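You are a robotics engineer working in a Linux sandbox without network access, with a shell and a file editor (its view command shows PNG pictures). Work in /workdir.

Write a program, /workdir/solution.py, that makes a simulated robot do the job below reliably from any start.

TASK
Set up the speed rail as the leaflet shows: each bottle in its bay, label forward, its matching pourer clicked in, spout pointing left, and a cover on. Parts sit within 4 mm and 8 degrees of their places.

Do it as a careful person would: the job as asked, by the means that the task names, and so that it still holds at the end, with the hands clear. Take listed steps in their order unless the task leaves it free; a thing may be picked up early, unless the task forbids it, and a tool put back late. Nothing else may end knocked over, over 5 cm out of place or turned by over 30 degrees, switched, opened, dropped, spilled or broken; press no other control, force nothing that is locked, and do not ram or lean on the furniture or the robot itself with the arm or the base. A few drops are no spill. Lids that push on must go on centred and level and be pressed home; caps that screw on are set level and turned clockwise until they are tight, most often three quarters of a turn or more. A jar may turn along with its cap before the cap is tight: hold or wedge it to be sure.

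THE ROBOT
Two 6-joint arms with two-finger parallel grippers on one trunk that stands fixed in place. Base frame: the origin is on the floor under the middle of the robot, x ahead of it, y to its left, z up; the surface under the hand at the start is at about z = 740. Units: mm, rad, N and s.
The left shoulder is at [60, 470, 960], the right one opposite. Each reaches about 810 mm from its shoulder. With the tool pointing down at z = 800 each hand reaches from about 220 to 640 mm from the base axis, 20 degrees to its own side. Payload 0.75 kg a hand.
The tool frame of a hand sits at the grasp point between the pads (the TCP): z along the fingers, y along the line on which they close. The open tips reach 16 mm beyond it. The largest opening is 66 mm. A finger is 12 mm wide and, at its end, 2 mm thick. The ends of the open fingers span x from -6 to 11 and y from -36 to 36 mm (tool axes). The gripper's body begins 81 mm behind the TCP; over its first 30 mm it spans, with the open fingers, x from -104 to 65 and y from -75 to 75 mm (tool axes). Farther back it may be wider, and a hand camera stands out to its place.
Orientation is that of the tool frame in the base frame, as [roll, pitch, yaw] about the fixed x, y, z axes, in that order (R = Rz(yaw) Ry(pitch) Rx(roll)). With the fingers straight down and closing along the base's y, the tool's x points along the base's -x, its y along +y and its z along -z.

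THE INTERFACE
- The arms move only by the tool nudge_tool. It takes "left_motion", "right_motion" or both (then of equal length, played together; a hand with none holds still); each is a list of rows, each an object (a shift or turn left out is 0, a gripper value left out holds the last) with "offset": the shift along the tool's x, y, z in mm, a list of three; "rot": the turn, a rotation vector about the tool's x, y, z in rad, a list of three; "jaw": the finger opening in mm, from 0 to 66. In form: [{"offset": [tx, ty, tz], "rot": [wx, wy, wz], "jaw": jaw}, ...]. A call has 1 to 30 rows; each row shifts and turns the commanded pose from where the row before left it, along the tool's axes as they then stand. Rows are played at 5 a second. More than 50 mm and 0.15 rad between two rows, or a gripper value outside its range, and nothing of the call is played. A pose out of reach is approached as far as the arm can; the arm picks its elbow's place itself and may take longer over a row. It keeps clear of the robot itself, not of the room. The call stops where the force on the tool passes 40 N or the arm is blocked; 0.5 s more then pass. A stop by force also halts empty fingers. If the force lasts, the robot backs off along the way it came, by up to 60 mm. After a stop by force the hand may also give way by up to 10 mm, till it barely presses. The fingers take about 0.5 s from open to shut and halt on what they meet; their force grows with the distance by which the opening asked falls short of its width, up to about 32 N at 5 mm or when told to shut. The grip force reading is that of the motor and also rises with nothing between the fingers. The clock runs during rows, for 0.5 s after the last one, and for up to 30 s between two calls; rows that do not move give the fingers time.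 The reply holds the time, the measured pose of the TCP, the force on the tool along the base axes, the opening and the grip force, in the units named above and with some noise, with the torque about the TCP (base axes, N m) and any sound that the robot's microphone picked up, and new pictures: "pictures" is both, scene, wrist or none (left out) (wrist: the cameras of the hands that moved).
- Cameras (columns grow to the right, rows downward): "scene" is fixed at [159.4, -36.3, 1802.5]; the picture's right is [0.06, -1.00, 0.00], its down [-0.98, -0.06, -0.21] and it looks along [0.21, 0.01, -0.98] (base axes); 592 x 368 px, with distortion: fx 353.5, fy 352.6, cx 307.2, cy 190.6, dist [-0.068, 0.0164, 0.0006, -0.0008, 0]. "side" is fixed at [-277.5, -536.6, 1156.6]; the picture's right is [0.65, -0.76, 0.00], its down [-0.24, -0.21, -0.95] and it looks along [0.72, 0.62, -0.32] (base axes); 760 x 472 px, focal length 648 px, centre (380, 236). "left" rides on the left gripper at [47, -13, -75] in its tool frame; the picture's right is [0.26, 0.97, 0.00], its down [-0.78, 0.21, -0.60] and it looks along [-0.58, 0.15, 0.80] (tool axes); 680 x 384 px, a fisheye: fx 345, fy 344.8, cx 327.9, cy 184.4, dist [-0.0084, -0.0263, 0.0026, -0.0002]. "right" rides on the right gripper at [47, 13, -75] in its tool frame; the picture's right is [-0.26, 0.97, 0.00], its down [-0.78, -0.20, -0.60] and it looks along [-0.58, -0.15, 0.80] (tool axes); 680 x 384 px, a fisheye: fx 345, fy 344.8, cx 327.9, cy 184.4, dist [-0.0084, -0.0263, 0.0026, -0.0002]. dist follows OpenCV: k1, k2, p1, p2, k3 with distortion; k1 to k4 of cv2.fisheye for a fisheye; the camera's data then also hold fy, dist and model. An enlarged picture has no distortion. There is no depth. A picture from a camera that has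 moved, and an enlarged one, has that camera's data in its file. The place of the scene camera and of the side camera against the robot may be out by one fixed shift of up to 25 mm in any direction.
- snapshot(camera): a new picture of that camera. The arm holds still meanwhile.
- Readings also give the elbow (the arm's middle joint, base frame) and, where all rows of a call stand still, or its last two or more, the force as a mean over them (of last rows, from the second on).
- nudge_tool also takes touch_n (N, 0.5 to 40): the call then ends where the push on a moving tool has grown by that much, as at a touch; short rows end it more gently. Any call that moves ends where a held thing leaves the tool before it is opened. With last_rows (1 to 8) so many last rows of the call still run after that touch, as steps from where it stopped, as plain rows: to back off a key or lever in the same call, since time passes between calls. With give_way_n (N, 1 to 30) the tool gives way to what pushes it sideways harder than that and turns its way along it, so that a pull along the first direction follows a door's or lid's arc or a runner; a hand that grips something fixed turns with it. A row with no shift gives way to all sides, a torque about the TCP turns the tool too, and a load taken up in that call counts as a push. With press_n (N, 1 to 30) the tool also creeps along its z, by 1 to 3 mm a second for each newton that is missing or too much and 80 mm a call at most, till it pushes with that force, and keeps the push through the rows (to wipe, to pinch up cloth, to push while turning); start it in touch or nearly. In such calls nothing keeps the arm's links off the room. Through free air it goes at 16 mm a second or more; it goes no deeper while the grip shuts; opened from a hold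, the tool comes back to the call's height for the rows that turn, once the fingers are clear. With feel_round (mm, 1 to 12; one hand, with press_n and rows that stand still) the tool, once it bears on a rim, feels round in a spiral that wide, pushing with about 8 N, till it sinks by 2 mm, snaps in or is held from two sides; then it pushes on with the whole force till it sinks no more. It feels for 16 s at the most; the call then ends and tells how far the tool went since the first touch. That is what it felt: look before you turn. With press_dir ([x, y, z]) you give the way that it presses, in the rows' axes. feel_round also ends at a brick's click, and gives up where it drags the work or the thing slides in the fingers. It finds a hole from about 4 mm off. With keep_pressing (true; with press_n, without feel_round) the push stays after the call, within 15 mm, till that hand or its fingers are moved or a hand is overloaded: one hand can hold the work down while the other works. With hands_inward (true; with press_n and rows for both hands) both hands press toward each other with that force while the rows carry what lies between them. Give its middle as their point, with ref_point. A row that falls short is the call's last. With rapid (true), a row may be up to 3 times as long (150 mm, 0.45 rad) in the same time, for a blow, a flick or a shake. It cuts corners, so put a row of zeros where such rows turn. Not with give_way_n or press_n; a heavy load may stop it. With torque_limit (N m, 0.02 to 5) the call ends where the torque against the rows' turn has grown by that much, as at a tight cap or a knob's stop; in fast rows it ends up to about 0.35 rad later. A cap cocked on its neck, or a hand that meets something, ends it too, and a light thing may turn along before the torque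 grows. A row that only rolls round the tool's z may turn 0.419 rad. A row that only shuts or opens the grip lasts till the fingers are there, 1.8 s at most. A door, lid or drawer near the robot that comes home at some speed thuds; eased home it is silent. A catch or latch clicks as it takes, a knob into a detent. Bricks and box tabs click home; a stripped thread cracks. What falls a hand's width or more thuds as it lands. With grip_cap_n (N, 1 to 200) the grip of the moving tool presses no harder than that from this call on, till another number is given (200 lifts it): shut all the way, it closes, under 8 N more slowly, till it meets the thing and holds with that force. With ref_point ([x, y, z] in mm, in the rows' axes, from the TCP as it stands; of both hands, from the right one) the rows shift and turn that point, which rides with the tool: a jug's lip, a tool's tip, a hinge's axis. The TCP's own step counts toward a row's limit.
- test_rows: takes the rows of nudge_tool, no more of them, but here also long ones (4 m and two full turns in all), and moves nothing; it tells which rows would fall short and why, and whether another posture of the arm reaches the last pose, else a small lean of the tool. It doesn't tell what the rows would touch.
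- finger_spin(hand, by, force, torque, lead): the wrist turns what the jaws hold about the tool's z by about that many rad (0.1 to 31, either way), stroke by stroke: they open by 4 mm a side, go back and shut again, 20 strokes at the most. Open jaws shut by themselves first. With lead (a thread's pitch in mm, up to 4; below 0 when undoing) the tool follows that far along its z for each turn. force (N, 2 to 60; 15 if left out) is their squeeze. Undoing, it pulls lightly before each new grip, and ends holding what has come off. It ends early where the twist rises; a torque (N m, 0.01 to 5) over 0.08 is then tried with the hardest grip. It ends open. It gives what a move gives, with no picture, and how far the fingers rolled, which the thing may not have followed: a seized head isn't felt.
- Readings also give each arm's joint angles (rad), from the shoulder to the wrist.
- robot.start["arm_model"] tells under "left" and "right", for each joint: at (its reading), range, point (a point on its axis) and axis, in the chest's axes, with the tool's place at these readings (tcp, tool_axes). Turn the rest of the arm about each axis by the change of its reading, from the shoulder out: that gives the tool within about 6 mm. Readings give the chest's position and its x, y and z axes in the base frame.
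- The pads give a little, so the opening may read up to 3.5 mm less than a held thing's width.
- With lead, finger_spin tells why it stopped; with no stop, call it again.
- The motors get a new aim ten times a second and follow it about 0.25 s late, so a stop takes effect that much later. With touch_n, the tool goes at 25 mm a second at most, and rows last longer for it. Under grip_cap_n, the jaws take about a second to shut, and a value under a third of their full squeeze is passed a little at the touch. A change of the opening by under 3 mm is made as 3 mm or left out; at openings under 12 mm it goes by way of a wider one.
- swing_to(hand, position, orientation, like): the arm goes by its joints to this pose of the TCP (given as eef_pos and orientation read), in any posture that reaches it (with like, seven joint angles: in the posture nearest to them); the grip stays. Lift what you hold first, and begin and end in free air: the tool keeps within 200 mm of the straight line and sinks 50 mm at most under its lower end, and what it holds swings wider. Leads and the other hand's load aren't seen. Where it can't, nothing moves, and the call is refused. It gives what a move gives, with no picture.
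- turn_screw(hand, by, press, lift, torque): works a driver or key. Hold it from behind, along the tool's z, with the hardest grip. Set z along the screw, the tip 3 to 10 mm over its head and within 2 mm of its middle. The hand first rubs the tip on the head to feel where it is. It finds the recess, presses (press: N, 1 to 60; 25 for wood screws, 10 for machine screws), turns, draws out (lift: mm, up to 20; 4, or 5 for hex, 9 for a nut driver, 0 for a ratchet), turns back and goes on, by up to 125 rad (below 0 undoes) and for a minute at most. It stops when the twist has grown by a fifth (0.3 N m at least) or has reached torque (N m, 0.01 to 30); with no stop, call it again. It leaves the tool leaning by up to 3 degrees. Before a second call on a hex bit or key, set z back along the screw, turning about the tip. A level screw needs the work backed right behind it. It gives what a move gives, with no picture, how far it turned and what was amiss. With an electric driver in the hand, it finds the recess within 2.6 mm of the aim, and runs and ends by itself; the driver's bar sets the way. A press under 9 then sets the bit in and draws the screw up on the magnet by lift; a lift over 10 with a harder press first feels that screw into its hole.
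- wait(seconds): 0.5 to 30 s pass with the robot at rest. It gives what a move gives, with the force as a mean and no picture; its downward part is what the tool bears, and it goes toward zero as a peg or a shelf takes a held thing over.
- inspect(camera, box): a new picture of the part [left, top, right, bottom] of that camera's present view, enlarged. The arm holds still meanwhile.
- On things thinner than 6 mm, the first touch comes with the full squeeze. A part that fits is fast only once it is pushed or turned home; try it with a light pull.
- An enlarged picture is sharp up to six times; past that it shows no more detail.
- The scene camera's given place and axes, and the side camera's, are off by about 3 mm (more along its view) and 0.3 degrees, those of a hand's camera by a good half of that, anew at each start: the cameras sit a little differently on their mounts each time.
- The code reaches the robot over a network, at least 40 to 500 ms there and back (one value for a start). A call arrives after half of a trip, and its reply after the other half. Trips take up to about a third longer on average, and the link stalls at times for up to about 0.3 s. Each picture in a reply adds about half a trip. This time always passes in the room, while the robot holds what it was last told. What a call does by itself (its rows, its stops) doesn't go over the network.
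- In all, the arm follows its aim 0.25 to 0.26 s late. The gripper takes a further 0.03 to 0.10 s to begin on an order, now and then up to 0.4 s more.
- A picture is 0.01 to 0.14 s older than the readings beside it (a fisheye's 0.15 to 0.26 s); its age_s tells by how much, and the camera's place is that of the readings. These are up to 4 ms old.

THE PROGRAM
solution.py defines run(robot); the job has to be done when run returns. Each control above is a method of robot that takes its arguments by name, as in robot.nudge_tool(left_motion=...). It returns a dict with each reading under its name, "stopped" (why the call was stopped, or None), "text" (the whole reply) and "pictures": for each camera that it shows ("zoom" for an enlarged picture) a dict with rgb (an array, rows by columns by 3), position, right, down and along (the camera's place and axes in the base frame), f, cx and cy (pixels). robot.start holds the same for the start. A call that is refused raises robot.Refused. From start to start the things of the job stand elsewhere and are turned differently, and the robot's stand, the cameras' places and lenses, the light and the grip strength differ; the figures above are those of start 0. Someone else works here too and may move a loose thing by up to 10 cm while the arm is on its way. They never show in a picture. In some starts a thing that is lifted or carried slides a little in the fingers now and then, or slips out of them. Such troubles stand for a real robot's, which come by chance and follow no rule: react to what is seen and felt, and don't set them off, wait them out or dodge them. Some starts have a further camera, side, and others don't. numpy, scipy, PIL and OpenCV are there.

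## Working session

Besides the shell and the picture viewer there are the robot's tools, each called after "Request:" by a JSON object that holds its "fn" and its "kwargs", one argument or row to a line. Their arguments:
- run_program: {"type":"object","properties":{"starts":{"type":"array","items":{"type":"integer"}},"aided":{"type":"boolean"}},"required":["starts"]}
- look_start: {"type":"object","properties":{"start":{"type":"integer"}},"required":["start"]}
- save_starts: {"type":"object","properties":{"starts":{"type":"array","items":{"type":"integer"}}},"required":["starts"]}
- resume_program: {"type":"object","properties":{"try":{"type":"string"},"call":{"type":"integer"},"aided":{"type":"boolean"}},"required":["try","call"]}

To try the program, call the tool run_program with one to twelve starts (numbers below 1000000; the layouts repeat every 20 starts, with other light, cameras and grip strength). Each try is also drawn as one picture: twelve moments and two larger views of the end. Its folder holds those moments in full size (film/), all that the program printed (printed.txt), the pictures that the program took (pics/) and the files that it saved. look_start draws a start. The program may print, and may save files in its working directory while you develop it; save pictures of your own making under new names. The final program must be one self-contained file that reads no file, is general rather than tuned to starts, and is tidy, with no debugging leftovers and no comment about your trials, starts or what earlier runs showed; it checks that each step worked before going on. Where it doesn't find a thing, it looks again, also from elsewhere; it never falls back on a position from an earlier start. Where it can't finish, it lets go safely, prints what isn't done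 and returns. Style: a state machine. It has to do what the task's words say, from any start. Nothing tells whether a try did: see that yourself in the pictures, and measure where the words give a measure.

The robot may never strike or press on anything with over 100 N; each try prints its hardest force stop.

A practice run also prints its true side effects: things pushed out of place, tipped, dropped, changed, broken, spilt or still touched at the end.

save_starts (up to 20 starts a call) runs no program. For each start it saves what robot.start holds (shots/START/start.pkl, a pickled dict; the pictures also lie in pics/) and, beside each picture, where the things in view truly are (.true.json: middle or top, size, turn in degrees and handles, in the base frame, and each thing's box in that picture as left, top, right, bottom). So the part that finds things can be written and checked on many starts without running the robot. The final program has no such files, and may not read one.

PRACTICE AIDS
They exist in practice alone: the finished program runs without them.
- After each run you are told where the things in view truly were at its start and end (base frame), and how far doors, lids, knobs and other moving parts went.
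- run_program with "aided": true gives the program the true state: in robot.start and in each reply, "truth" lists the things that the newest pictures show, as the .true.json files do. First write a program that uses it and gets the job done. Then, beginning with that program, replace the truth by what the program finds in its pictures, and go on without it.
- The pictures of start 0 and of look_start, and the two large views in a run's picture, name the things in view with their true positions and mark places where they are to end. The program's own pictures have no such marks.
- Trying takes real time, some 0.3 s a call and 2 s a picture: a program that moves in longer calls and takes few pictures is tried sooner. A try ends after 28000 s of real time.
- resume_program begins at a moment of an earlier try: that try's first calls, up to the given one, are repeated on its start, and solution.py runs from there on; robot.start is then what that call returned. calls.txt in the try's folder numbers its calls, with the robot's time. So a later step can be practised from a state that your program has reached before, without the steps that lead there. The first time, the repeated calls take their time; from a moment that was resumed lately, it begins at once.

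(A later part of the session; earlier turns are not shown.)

View /workdir/dev/a.png

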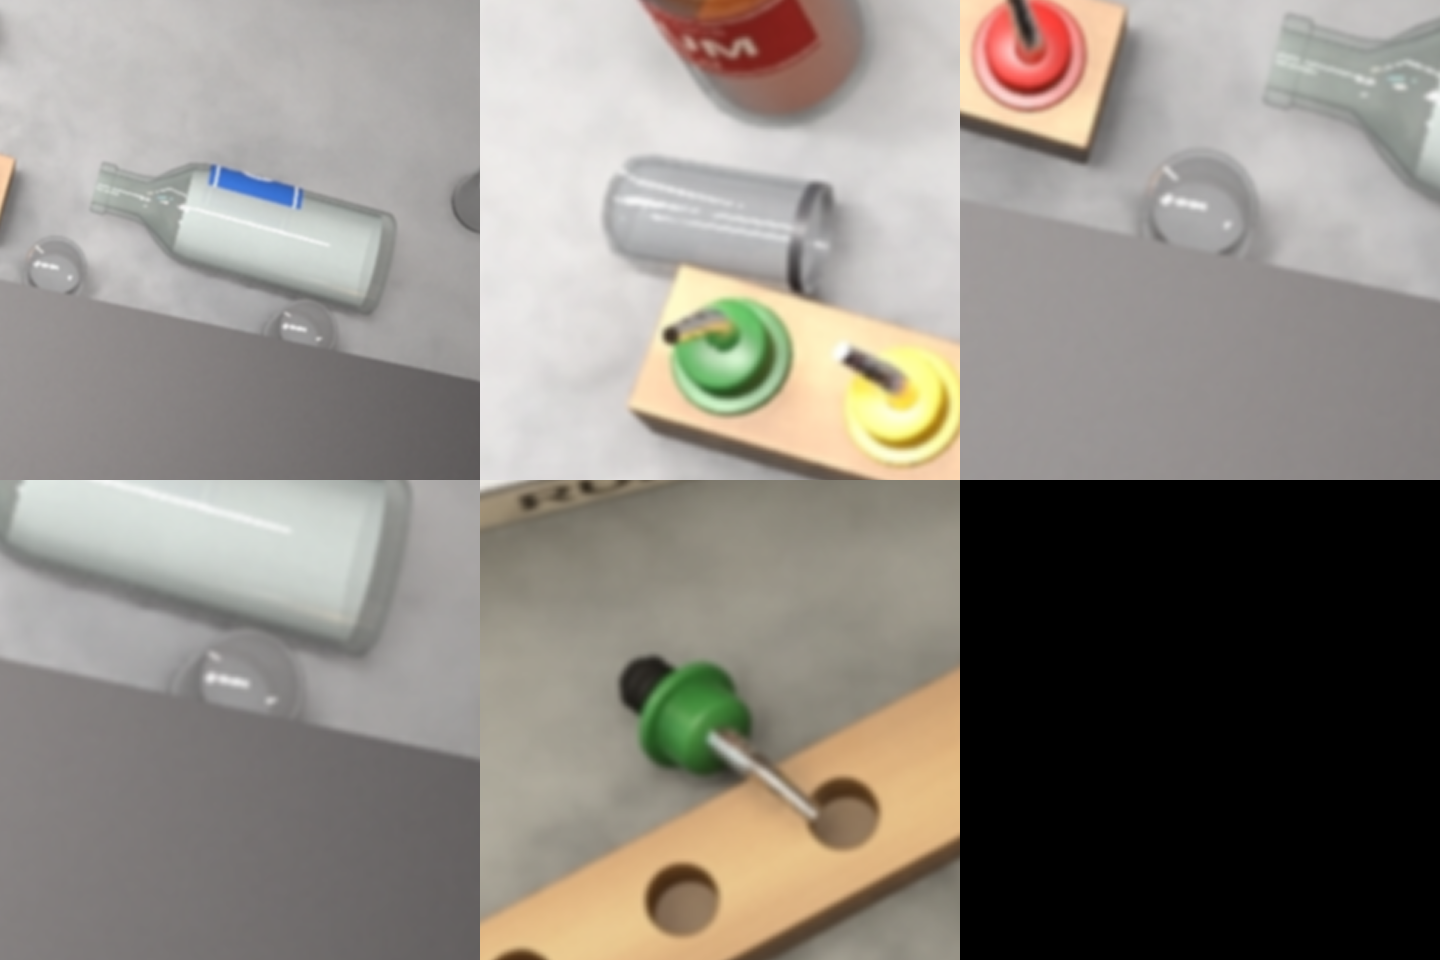

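```bash
cd /workdir; wc -l src/*; cat src/10_geometry.py src/20_vision.py
```

```text
   97 src/10_geometry.py
  259 src/20_vision.py
   91 src/25_parts.py
  176 src/27_kinds.py
  281 src/30_arm.py
   84 src/35_calibration.py
  167 src/40_bench.py
  211 src/50_plan.py
  360 src/60_job.py
 1726 total
import contextlib
import functools
import itertools
import math

import cv2
import numpy as np
from scipy.optimize import linear_sum_assignment
from scipy.sparse.csgraph import dijkstra
from scipy.spatial.transform import Rotation

rad = math.radians
UP = np.array([0.0, 0.0, 1.0])


# ------------------------------------------------------------------ geometry

def turn(vector):
    """Rotation matrix of a rotation vector."""
    return cv2.Rodrigues(np.asarray(vector, float))[0]


def turn_vector(matrix):
    return Rotation.from_matrix(matrix).as_rotvec()


def about_y(angle):
    c, s = math.cos(angle), math.sin(angle)
    return np.array([[c, 0, s], [0, 1, 0], [-s, 0, c]])


def about_z(angle):
    c, s = math.cos(angle), math.sin(angle)
    return np.array([[c, -s, 0], [s, c, 0], [0, 0, 1]])


def wrap(angle):
    return (angle + math.pi) % math.tau - math.pi


def norm(vectors):
    return np.linalg.norm(vectors, axis=-1)


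def unit(vectors):
    return vectors / np.maximum(norm(vectors), 1e-9)[..., None]


def radial(angles):
    """Level unit vectors at these headings."""
    return np.stack([np.cos(angles), np.sin(angles), np.zeros_like(angles)], -1)


def mean_angle(angles, weights):
    """The weighted mean of these angles and their spread round it."""
    mean = math.atan2(weights @ np.sin(angles), weights @ np.cos(angles))
    return mean, math.sqrt(weights @ wrap(angles - mean) ** 2 / weights.sum())


class Pose:
    """A place p and axes R (as columns)."""

    def __init__(self, p=(0, 0, 0), R=np.eye(3)):
        self.p = np.array(p, float)
        self.R = R

    def __call__(self, points):
        return np.asarray(points, float) @ self.R.T + self.p

    def __matmul__(self, other):
        return Pose(self(other.p), self.R @ other.R)

    def inverse(self):
        return Pose(-self.R.T @ self.p, self.R.T)

    def shifted(self, by):
        return Pose(self.p + by, self.R)

    def varied(self, twist):
        """Shifted by twist[:3] and turned about its own place by twist[3:], in the outer axes."""
        return Pose(self.p + twist[:3], turn(twist[3:]) @ self.R)

    def since(self, other):
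        """The twist that leads from the other pose to this one."""
        return np.r_[self.p - other.p, turn_vector(self.R @ other.R.T)]

    @property
    def heading(self):
        return math.atan2(self.R[1, 0] - self.R[0, 1], self.R[0, 0] + self.R[1, 1])

    @property
    def tilt(self):
        return math.acos(min(1.0, self.R[2, 2]))


def upright(p, heading=0.0):
    return Pose(p, about_z(heading))


# -------------------------------------------------------------------- vision

class Outline:
    """Edges of a part as samples in its own frame.

    A sample has a point and a tangent; `bulge` moves it sideways as the camera sees it (the
    outline of something round); it shows only where `facing` points at the camera; `shade`
    is +1 where it gets brighter across the edge, -1 where darker and 0 where that is open.
    `cores` are upright cylinders (radius, bottom, top) that hide the samples behind them.
    """

    def __init__(self, cores=()):
        self.cores = cores
        self.points, self.tangents, self.facing = (np.zeros((0, 3)) for _ in range(3))
        self.bulge, self.shade = np.zeros(0), np.zeros(0)
        self.tags = np.zeros(0, str)

    def add(self, tag, points, tangents, bulge=0.0, facing=(0, 0, 0), shade=0):
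        n = len(points)
        self.points = np.r_[self.points, points]
        self.tangents = np.r_[self.tangents, np.broadcast_to(unit(tangents), (n, 3))]
        self.facing = np.r_[self.facing, np.broadcast_to(facing, (n, 3))]
        self.bulge = np.r_[self.bulge, np.broadcast_to(bulge, n)]
        self.shade = np.r_[self.shade, np.full(n, shade)]
        self.tags = np.r_[self.tags, np.full(n, tag)]
        return self

    def ring(self, tag, radius, z, n=36, facing=(0, 0), span=math.pi, centre=(0, 0), **more):
        """A level circle or arc; facing gives the outward and the upward part."""
        angles = ((np.arange(n) + 0.5) / n * 2 - 1) * span
        out = radial(angles)
        return self.add(tag, radius * out + [*centre, z], radial(angles + math.pi / 2),
                        facing=facing[0] * out + facing[1] * UP, **more)

    def line(self, tag, a, b, n=8, **more):
        a, b = np.array(a, float), np.array(b, float)
        return self.add(tag, a + np.outer((np.arange(n) + 0.5) / n, b - a), b - a, **more)

    def tube(self, tag, a, b, radius_a, radius_b, n=8, shade=0):
        """Both flanks of a round rod."""
        radii = radius_a + (np.arange(n) + 0.5) / n * (radius_b - radius_a)
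        self.line(tag, a, b, n, bulge=radii, shade=shade)
        return self.line(tag, b, a, n, bulge=radii[::-1], shade=shade)

    def only(self, *tags):
        part = Outline(self.cores)
        keep = np.isin(self.tags, tags)
        for name in ("points", "tangents", "facing", "bulge", "shade", "tags"):
            setattr(part, name, getattr(self, name)[keep])
        return part

    def without(self, *tags):
        return self.only(*set(self.tags) - set(tags))

    def hidden(self, points, eye):
        hidden = np.zeros(len(points), bool)
        way = eye - points
        nearest = -(points * way)[:, :2].sum(1) / np.maximum((way * way)[:, :2].sum(1), 1e-9)
        for radius, *ends in self.cores:
            first, last = np.sort((np.array(ends)[:, None] - points[:, 2]) / (way[:, 2] + 1e-9), 0)
            share = np.clip(nearest, np.maximum(first, 0), last)
            hidden |= (last > 0) & (norm((points + share[:, None] * way)[:, :2]) < radius)
        return hidden


def shares(colours):
    return (colours + 1) / (colours + 1).sum(-1, keepdims=True)


def off_tint(tints, tint, least, most):
    """How far the tints lie from a range of strengths of one tint."""
    strength = np.clip(tints @ tint / (tint @ tint + 1e-9), least, most)
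    return norm(tints - strength[..., None] * tint)


class View:
    """An enlarged (so distortion-free) picture with the pose of its camera."""

    BINS = 8

    def __init__(self, picture, correction=Pose()):
        self.image = cv2.GaussianBlur(picture["rgb"].astype(np.float32), (0, 0), 0.9)
        self.size = np.array(self.image.shape[1::-1])
        self.focal = picture["f"]
        self.centre = np.array([picture["cx"], picture["cy"]]) - 0.5
        axes = np.array([picture["right"], picture["down"], picture["along"]], float).T
        self.given = Pose(picture["position"], Rotation.from_matrix(axes).as_matrix())
        self.camera = correction @ self.given
        self.free = np.ones(self.image.shape[:2], np.uint8)
        self.edge_maps = {}

    def project(self, points):
        local = (points - self.camera.p) @ self.camera.R
        return self.focal * local[..., :2] / np.maximum(local[..., 2:], 1.0) + self.centre

    def scale(self, point):
        """Pixels to the millimetre at a point."""
        return self.focal / max((point - self.camera.p) @ self.camera.R[:, 2], 30.0)

    def mask(self, points, margin=3):
        """Leave out what the hull of these points covers."""
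        points = points[(points - self.camera.p) @ self.camera.R[:, 2] > 10]
        if len(points) > 2:
            hull = cv2.convexHull(self.project(points).round().astype(np.int32))
            cv2.fillConvexPoly(self.free, hull, 0)
            cv2.polylines(self.free, [hull], True, 0, round(2 * margin))

    def shows(self, pixels):
        inside = ((pixels > 2) & (pixels < self.size - 3)).all(-1)
        at = np.clip(pixels, 0, self.size - 1).astype(int)
        return inside & (self.free[at[..., 1], at[..., 0]] > 0)

    def sample(self, pixels):
        grid = pixels.reshape(len(pixels), -1, 2).astype(np.float32)
        colours = cv2.remap(self.image, grid, None, cv2.INTER_LINEAR, borderMode=cv2.BORDER_REPLICATE)
        return colours.reshape(pixels.shape[:-1] + (3,))

    def tints(self, points):
        """The colour at each point as shares of red, green and blue, less those of the picture's grey."""
        everywhere = shares(self.image[::8, ::8].reshape(-1, 3))
        greyest = everywhere[norm(everywhere - 1 / 3).argsort()[:len(everywhere) // 2]]
        return shares(self.sample(self.project(points))) - np.median(greyest, 0)

    def edge_points(self, outline, pose):
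        """Where the samples lie in the room, their normals in the picture, and which face us."""
        points, tangents = pose(outline.points), outline.tangents @ pose.R.T
        across = np.cross(points - self.camera.p, tangents)
        sine = np.clip(outline.bulge / np.maximum(norm(across), 1.0), -0.8, 0.8)
        points = points + unit(across) * (outline.bulge / np.sqrt(1 - sine ** 2))[:, None]
        sight = unit(points - self.camera.p)
        normals = unit(np.cross(sight, tangents) @ self.camera.R[:, :2])
        facing = ((outline.facing @ pose.R.T) * sight).sum(1) <= 0.0
        facing &= ~outline.hidden(*map(pose.inverse(), (points, self.camera.p)))
        return points, normals, facing & (np.abs((sight * tangents).sum(1)) < 0.99)

    def trace(self, outline, pose):
        points, normals, facing = self.edge_points(outline, pose)
        pixels = self.project(points)
        return pixels, normals, facing & self.shows(pixels)

    def edges(self, pixels, normals, reach, shade):
        """The edges met across each sample: their distances in pixels and strengths (0 to 1)."""
        steps = np.arange(-math.ceil(reach) - 2, math.ceil(reach) + 3.0)
        lines = pixels[:, None] + steps[:, None] * normals[:, None]
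        along = 1.5 * normals[:, None, ::-1] * [1, -1]
        before, middle, after = (self.sample(lines + k * along) for k in (-1, 0, 1))
        profile = (before + middle + after) / 3
        slope = (profile[:, 2:] - profile[:, :-2]) / 2
        size = norm(slope)
        low, peak, high = size[:, :-2], size[:, 1:-1], size[:, 2:]
        askew = norm(after - before)[:, 2:-2] / 3
        found = (peak > low) & (peak >= high) & (peak > 1.5 * askew) & self.shows(lines[:, 2:-2])
        found &= slope[:, 1:-1].sum(-1) * shade[:, None] >= 0
        where = steps[2:-2] + np.clip((high - low) / np.maximum(4 * peak - 2 * low - 2 * high, 1e-6), -0.5, 0.5)
        return where, found * peak ** 2 / (peak ** 2 + 3.0 ** 2)

    def edge_map(self, slack):
        """For each direction, how far an edge within `slack` pixels stands out from its surroundings."""
        slack = max(1, round(slack))
        if slack not in self.edge_maps:
            gx, gy = (cv2.Sobel(self.image, -1, *order) / 8 for order in ((1, 0), (0, 1)))
            xx, xy, yy = (gx * gx).sum(2), (gx * gy).sum(2), (gy * gy).sum(2)
            disc = cv2.getStructuringElement(cv2.MORPH_ELLIPSE, (2 * slack + 1,) * 2)
            maps = []
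            for angle in np.arange(self.BINS) * math.pi / self.BINS:
                c, s = math.cos(angle), math.sin(angle)
                power = c * c * xx + 2 * c * s * xy + s * s * yy
                layer = cv2.dilate((power / (xx + yy + 1e-3)) ** 4 * power / (power + 3.0 ** 2), disc)
                layer = cv2.GaussianBlur(layer, (0, 0), slack / 2)
                maps.append(layer - cv2.blur(layer, (12 * slack + 1,) * 2))
            self.edge_maps[slack] = np.array(maps)
        return self.edge_maps[slack]


def search(view, outline, pose, shifts, step):
    """How well the outline matches at each of these shifts of the pose, which lie `step` mm apart."""
    maps = view.edge_map(0.6 * step * view.scale(pose.p + shifts.mean(0)))
    scores = np.zeros(len(shifts))
    blocks = np.unique(np.round(shifts / 50), axis=0, return_inverse=True)[1].ravel()
    for block in range(blocks.max() + 1):
        these = shifts[blocks == block]
        middle = these.mean(0)
        points, normals, facing = view.edge_points(outline, pose.shifted(middle))
        bins = np.round(np.arctan2(normals[facing, 1], normals[facing, 0]) / math.pi * view.BINS).astype(int)
        pixels = view.project(points[facing] + (these - middle)[:, None])
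        at = np.clip(pixels + 0.5, 0, view.size - 1).astype(int)
        shown = view.shows(pixels)
        total = (maps[bins % view.BINS, at[..., 1], at[..., 0]] * shown).sum(1)
        scores[blocks == block] = total / np.maximum(shown.sum(1), 0.7 * facing.sum() + 1)
    return scores


def level_grid(reach, step):
    ticks = np.arange(-round(reach / step), round(reach / step) + 1) * step
    grid = np.array([(x, y, 0.0) for x in ticks for y in ticks])
    return grid[norm(grid) <= reach + 0.5 * step]


class Match:
    """An outline fitted to a picture: its pose, how firmly that is fixed, and which samples met an edge."""

    def __init__(self, pose, firmness, tags, met):
        self.pose, self.firmness, self.tags, self.met = pose, firmness, tags, met

    def support(self, *tags):
        met = self.met[np.isin(self.tags, tags)] if tags else self.met
        return met.sum() / max(len(met), 5)


def fit(view, outline, pose, spread, reach=3.0, expected=None):
    """Fit the outline to the edges within `reach` mm.

    `spread` is the doubt about the expected pose, as six standard deviations or a covariance.
    """
    expected = expected or pose
    spread = np.asarray(spread, float)
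    prior = np.linalg.inv(spread) if spread.ndim == 2 else np.diag(spread ** -2.0)
    probes = np.diag([0.1] * 3 + [0.001] * 3)
    scale = view.scale(pose.p)
    finest = max(0.8, 0.22 * scale)
    widths = np.geomspace(max(reach * scale / 2, finest), finest, 4)
    for width in [*widths, finest]:
        pixels, normals, shown = view.trace(outline, pose)
        if shown.sum() < 6:
            return Match(pose, np.zeros((6, 6)), outline.tags[:0], np.zeros(0))
        slopes = np.array([((view.trace(outline, pose.varied(probe))[0] - pixels) * normals).sum(1) / probe.sum()
                           for probe in probes]).T[shown]
        where, strength = view.edges(pixels[shown], normals[shown], 3 * width, outline.shade[shown])
        twist, off = np.zeros(6), pose.since(expected)
        for _ in range(6):
            weights = strength * np.exp(-0.5 * ((where - (slopes @ twist)[:, None]) / width) ** 2)
            total = weights.sum(1)
            met = total / (total + 0.15)
            aims = (weights * where).sum(1) / np.maximum(total, 1e-9)
            weighted = slopes.T * met / width ** 2
            twist = np.linalg.solve(weighted @ slopes + prior, weighted @ aims - prior @ off)
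        pose = pose.varied(twist)
    return Match(pose, weighted @ slopes, outline.tags[shown], np.minimum(total, 1.0))


def best_places(scores, grid, count, apart):
    """Indices of the highest scores that lie well apart."""
    scores, chosen = scores.copy(), []
    for _ in range(count):
        chosen.append(int(scores.argmax()))
        scores[norm(grid - grid[chosen[-1]]) < apart] = -1
    return chosen


def find(view, outline, pose, reach, step, spread, turns=(0.0,), tries=3):
    """Search the picture within reach of the pose, fit at the likeliest places and keep the best."""
    grid = level_grid(reach, step)
    poses = [pose.varied([0, 0, 0, 0, 0, angle]) for angle in turns]
    scores = np.array([search(view, outline, each, grid, step) for each in poses])
    matches = [fit(view, outline, poses[scores[:, k].argmax()].shifted(grid[k]), spread, 1.5 * step)
               for k in best_places(scores.max(0), grid, tries, 2.5 * step)]
    return max(matches, key=lambda match: match.met.sum())
```

```bash
cd /workdir; cat src/25_parts.py src/27_kinds.py
```

```text
# --------------------------------------------------------------------- parts

TABLE, BAY_FLOOR, BLOCK_TOP, RAIL_TOP = 740.0, 744.0, 772.0, 783.0
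BAY_PITCH, HOLE_PITCH = 85.0, 52.0
DRINKS = ("gin", "rum", "lime", "syrup", "berry")   # the bays from left to right
LABEL_SPAN = rad(77)
SPOUT_TIP = np.array([9.0, 0.0, 55.5])
LEAFLET_WIDTH, LEAFLET_DEPTH, LEAFLET_HEIGHT = 420.0, 150.0, 262.0


def rectangle(outline, half_x, half_y, spacing):
    corners = [(half_x, -half_y, 0), (half_x, half_y, 0), (-half_x, half_y, 0), (-half_x, -half_y, 0)]
    for k, half in enumerate((half_y, half_x) * 2):
        outline.line("side", corners[k], corners[(k + 1) % 4], max(8, round(2 * half / spacing)))
    return outline


def rail_outline():
    """The rail's top plate, from its middle."""
    outline = rectangle(Outline(), 40, 215, 14)
    for bay in range(-2, 3):
        outline.ring("hole", 31.0, 0, 28, centre=(0, BAY_PITCH * bay))
    return outline


def block_outline():
    """The top of the pourers' block; each seat shows either a flange or its hole."""
    outline = rectangle(Outline(), 21.7, 128, 7)
    for hole, radius in itertools.product(range(-2, 3), (10.65, 17.0)):
        outline.ring("seat", radius, 0, 12, centre=(0, HOLE_PITCH * hole))
    return outline


def leaflet_outline():
    """The leaning sheet, from the middle of its lower edge."""
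    half = LEAFLET_WIDTH / 2
    corners = [(0, half, 0), (0, -half, 0), (LEAFLET_DEPTH, -half, LEAFLET_HEIGHT), (LEAFLET_DEPTH, half, LEAFLET_HEIGHT)]
    outline = Outline()
    for k in range(4):
        outline.line("side", corners[k], corners[(k + 1) % 4], 25, shade=-1)
    return outline


def bottle_outline():
    """From the middle of the foot, with the label towards x."""
    outline = Outline()
    outline.ring("foot", 27.8, 2.5, 24, facing=(1, 0)).tube("foot", (0, 0, 5), (0, 0, 45), 28.1, 28.1, 5)
    outline.tube("body", (0, 0, 45), (0, 0, 107), 28.1, 28.1, 10).ring("shoulder", 27.7, 110.5, 24, facing=(-1, 0))
    outline.ring("level", 23.6, 111.5, 48).tube("drink", (0, 0, 45), (0, 0, 108), 25.5, 25.5, 8)
    outline.ring("neck", 14.0, 160, 20).tube("neck", (0, 0, 138), (0, 0, 150), 12.6, 12.6, 3)
    outline.tube("neck", (0, 0, 153), (0, 0, 159), 14.0, 14.0, 2)
    for z in (52.1, 54.7, 56.2, 98.0, 99.4, 102.2):
        outline.ring("label", 28.3, z, 12, facing=(1, 0), span=LABEL_SPAN)
    for out in radial(np.array([-LABEL_SPAN, LABEL_SPAN])):
        outline.line("seam", 28.3 * out + 55 * UP, 28.3 * out + 97 * UP, 12, facing=out)
    return outline


def pourer_outline():
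    """From the middle of the flange's underside, with the spout towards x."""
    outline = Outline([(12.4, 3.2, 15.7), (16.4, 0.0, 2.9)])
    outline.ring("flange", 17.0, 0.3, 36, facing=(1, 0)).ring("flange", 16.85, 2.9, 36, facing=(-1, 0))
    outline.ring("collar", 12.8, 3.2, 24, facing=(1, 0)).ring("collar", 12.5, 16.0, 24, facing=(-1, 0))
    outline.tube("collar", (0, 0, 5), (0, 0, 15), 12.8, 12.8, 5)
    bend = np.array([-2.05, 0.0, 36.4])
    along = unit(SPOUT_TIP - bend)
    outline.tube("spout", (-2, 0, 19), bend - 3 * UP, 4.65, 3.9, 8).tube("spout", bend + 3 * along, SPOUT_TIP, 3.7, 2.55, 12)
    axes = about_y(math.acos(along[2]))
    angles = np.arange(12) * math.tau / 12
    return outline.add("tip", SPOUT_TIP + 2.55 * radial(angles) @ axes.T, radial(angles + math.pi / 2) @ axes.T)


def cover_outline():
    """From the middle of the rim, which has a dark band."""
    outline = Outline()
    outline.ring("band", 16.6, 0, 30, facing=(1, 0), shade=1).ring("band", 16.6, 3.9, 30, facing=(1, 0), shade=-1)
    outline.ring("back", 16.6, 0, 16, facing=(-1, 0)).ring("back", 16.6, 3.9, 16, facing=(-1, 0))
    outline.tube("wall", (0, 0, 6), (0, 0, 54), 16.35, 16.35, 8)
    return outline.ring("top", 15.5, 57, 24, facing=(-1, 0))


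def held_cover_outline():
    """The band as it shows from close above, through the cover's wall."""
    outline = Outline()
    outline.ring("band", 15.6, 0, 30, facing=(1, 0), shade=1).ring("band", 15.6, 3.95, 30, facing=(1, 0), shade=-1)
    return outline.ring("back", 15.6, 1.95, 30, facing=(-1, 0), shade=-1).ring("back", 15.6, 6, 30, facing=(-1, 0), shade=1)


RAIL, LEAFLET, BLOCK = rail_outline(), leaflet_outline(), block_outline()


def spots(*rings, count=24):
    return np.concatenate([radius * radial(np.arange(count) * math.tau / count) + z * UP for radius, z in rings])


class Kind:
    """What the parts of one sort share.

    bulk: (radius, top) of the upright cylinders that hold it; bottom: its lowest point;
    grip: the height where it is held, by this point of the tool (pad), coming in with this
    opening; width and squeeze: of the closed grip; lift: how far it goes straight in and out;
    seat and facing: its height and heading in the finished rail.
    """

    in_grip = [0.002] * 3   # the doubt about its turn in a sound grip

    def hold(self, pose, heading, lean):
        """The tool's pose for holding the part."""
        axes = tool_axes(heading, lean)
        return Pose(pose([0, 0, self.grip]) - axes @ self.pad, axes)

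    def solids(self, place):
        return [(*place[:2], 0, 0, 0, radius, place[2] + top) for radius, top in self.bulk]

    def hull(self):
        """Points on the part's outside."""
        ends = [self.bottom] + [top for _, top in self.bulk]
        return spots(*[(radius, z) for (radius, top), low in zip(self.bulk, ends)
                       for z in np.linspace(low, top, 2 + int((top - low) / 30))], count=10)

    def locate(self, view, pose, bay, in_bay, reach):
        """Find the part standing within reach of the pose: its match and the doubt about its heading, or None."""
        unseen = ("foot",) if in_bay else ()
        spread = [10, 10, 1 if self is COVER and not in_bay else 3, 0.002, 0.002, 0.1]
        match = find(view, self.plain.without(*unseen), pose, reach, self.step, spread)
        doubt = math.pi
        if self.facing:
            heading, doubt = self.turn_of(view, match.pose, bay)
            if doubt < rad(20):
                expected = upright(pose.p, heading)
                match = fit(view, self.outline.without(*unseen), upright(match.pose.p, heading), spread, 1.5, expected)
                doubt = self.doubt_of(view, match) if match.support(self.mark) > 0.5 else doubt + rad(4)
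            else:
                match.pose = upright(match.pose.p, heading)
            misfits = self.colour_misfits(view, match.pose)
            if misfits[bay] > misfits.min() + 0.02:
                return None
        sketch(view, self.outline, match, f"{self.name} {np.degrees(doubt):.0f}")
        return (match, doubt) if match.support(*self.sure) > 0.4 else None

    def locate_held(self, view, pose, slipped):
        """Find the part in the fingers, where it may have slid down from the pose; after a slip it may face any way."""
        turned = self.held_outline.without("label", "seam", "spout", "tip")
        outline, spread = (turned, [2, 2, 2, 0.06, 0.06, 0.002]) if slipped else (self.held_outline, [2, 2, 2, *self.in_grip])
        slides = np.outer(np.arange(0, -45, -self.step), pose.R[:, 2])
        slid = pose.shifted(slides[search(view, turned, pose, slides, self.step).argmax()])
        kept, other = (fit(view, outline, each, spread, 3) for each in (pose, slid))
        return other if other.support() > kept.support() + 0.05 else kept

    def poor_view(self, pose, eyes):
        """How far from the best direction each of these eyes sees the part."""
        x, y, z = unit(pose.inverse()(eyes) - self.middle * UP).T
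        return np.abs(np.arcsin(z) - rad(45)) + (np.abs(np.abs(np.arctan2(y, x)) - self.best_side) if self.facing else 0)

    def colour_misfits(self, view, pose):
        """How badly the part's colours fit those of each bay."""
        points = pose(self.colour_spots)
        tints = view.tints(points)[view.shows(view.project(points))]
        return np.array([np.min([off_tint(tints, tint, 0, 1.5) for tint in known], 0).sum() / max(len(tints), 1)
                         for known in self.tints])


class Bottle(Kind):
    name = "bottle"
    bulk, bottom = ((28, 120), (21, 131), (14, 160)), 0
    grip, pad, opening, width, squeeze, lift = 150, (3, 0, 4), 52, 26, 200, 62
    seat, entry, facing, weight = BAY_FLOOR, 39, math.pi, 3.5
    outline = held_outline = bottle_outline()
    plain = outline.without("label", "seam")
    sure, mark, step, middle, size = ("body", "level"), "seam", 2.5, 95, 105
    distance, best_side = 240, rad(60)
    least_score, least_support, leftmost = 0.18, 0.42, 490
    colour_spots = spots((12, 111), (19, 111), (15, 60), (15, 10))
    tints = np.array([[(-0.5, 1, -0.5), (-19, -3, 22)], [(19, -1, -18), (34, -17, -17)], [(4, 6, -10), (-9, 16, -7)],
                      [(7, 2, -9), (17, 7, -24)], [(18, -12, -6), (2, -13, 11)]]) / 100   # liquid and label

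    def sits_right(self, part, off):
        return off[2] < 4 and abs(off[5]) < rad(min(2.5 + part.checks, 6.5))

    def doubt_of(self, view, match):
        """A label's end tells the less, the more it is turned away."""
        x, y, _ = match.pose.inverse()(view.camera.p)
        return rad(1.5) / max(0.3, math.cos(abs(math.atan2(y, x)) - LABEL_SPAN)) ** 2

    def turn_of(self, view, pose, bay):
        """Where the label faces, and the doubt about that, from the colours round the bottle."""
        angles = np.radians(np.arange(0, 360, 2.0))
        band = pose.p + 28.3 * radial(angles)[:, None] + np.arange(56, 97, 2.0)[:, None] * UP
        tints = view.tints(band)
        liquid, label = self.tints[bay]
        likeness = off_tint(tints, liquid, 0, 1.1) - off_tint(tints, label, 0.55, 1.5)
        likeness = np.quantile(np.clip(likeness / 0.03, -1, 1), 0.7, axis=1)
        facing = (radial(angles) * unit((view.camera.p - band[:, 0]) * [1, 1, 0])).sum(1)
        weights = np.clip(2 * facing - 0.4, 0, 1) * view.shows(view.project(band)).mean(1)
        odds = (np.abs(wrap(angles[:, None] - angles)) < LABEL_SPAN) @ (weights * likeness)
        return mean_angle(angles, np.exp(odds - odds.max()))


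class Pourer(Kind):
    name = "pourer"
    bulk, bottom = ((17, 3.2), (13, 16.2), (7, 38), (11, 58)), -24
    grip, pad, opening, width, squeeze, lift = 14, (3, 0, 10), 35, 24, 200, 44
    seat, entry, facing, weight = BAY_FLOOR + 160.3, 24, math.pi / 2, 0.2
    outline = held_outline = pourer_outline()
    plain = outline.only("flange", "collar")
    sure, mark, step, middle, size = ("flange",), "tip", 1.2, 22, 50
    distance, best_side, in_grip = 175, rad(45), [0.01, 0.01, 0.05]
    colour_spots = spots((9.5, 16), (15, 3))
    tints = np.array([[(-10, -3, 13)], [(24, -12, -12)], [(-5, 10, -5)], [(8, 5, -13)], [(2, -9, 7)]]) / 100

    def sits_right(self, part, off):
        return (part.clicked or part.checks > 2) and off[2] < 4 and abs(off[5]) < rad(min(4.5 + part.checks, 7.5))

    def doubt_of(self, view, match):
        return rad(1)

    def turn_of(self, view, pose, bay):
        """Where the spout points, and the doubt about that."""
        spout = self.outline.only("spout", "tip")
        angles = np.radians(np.arange(0, 360, 5.0))
        width = max(1.0, 0.5 * view.scale(pose.p))
        odds = np.zeros(len(angles))
        for k, angle in enumerate(angles):
            pixels, normals, shown = view.trace(spout, Pose(pose.p, about_z(angle - pose.heading) @ pose.R))
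            if shown.any():
                where, strength = view.edges(pixels[shown], normals[shown], 3 * width, spout.shade[shown])
                odds[k] = (strength * np.exp(-0.5 * (where / width) ** 2)).max(1).sum()
        return mean_angle(angles, np.exp(odds - odds.max()))


class Cover(Kind):
    name = "cover"
    bulk, bottom = ((16.5, 62),), 0
    grip, pad, opening, width, squeeze, lift = 36, (3, 0, 4), 48, 31, 16, 72
    seat, entry, facing, weight = BAY_FLOOR + 163.5, 55, None, 0.1
    outline, held_outline = cover_outline(), held_cover_outline()
    plain = outline.only("band", "wall", "top")
    sure, step, middle, size = ("band",), 1.5, 24, 55
    distance = 175
    least_score, least_support, leftmost = 0.22, 0.2, 400

    def sits_right(self, part, off):
        return off[2] < 3


BOTTLE, POURER, COVER = Bottle(), Pourer(), Cover()


class Part:
    def __init__(self, kind, bay):
        self.kind, self.bay = kind, bay
        self.pose = None          # None while it is not found
        self.doubt = math.pi      # about its heading
        self.in_bay = self.studied = self.hidden = self.clicked = self.done = False
        self.checks = 0           # how often it was checked in its place

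    def update(self, pose, doubt):
        """Take a new place, and the new heading unless the old one is surer."""
        if doubt <= self.doubt:
            self.pose, self.doubt = upright(pose.p, pose.heading), doubt
        else:
            self.pose = upright(pose.p, self.pose.heading)

    def __str__(self):
        return f"{DRINKS[self.bay]} {self.kind.name}"
```

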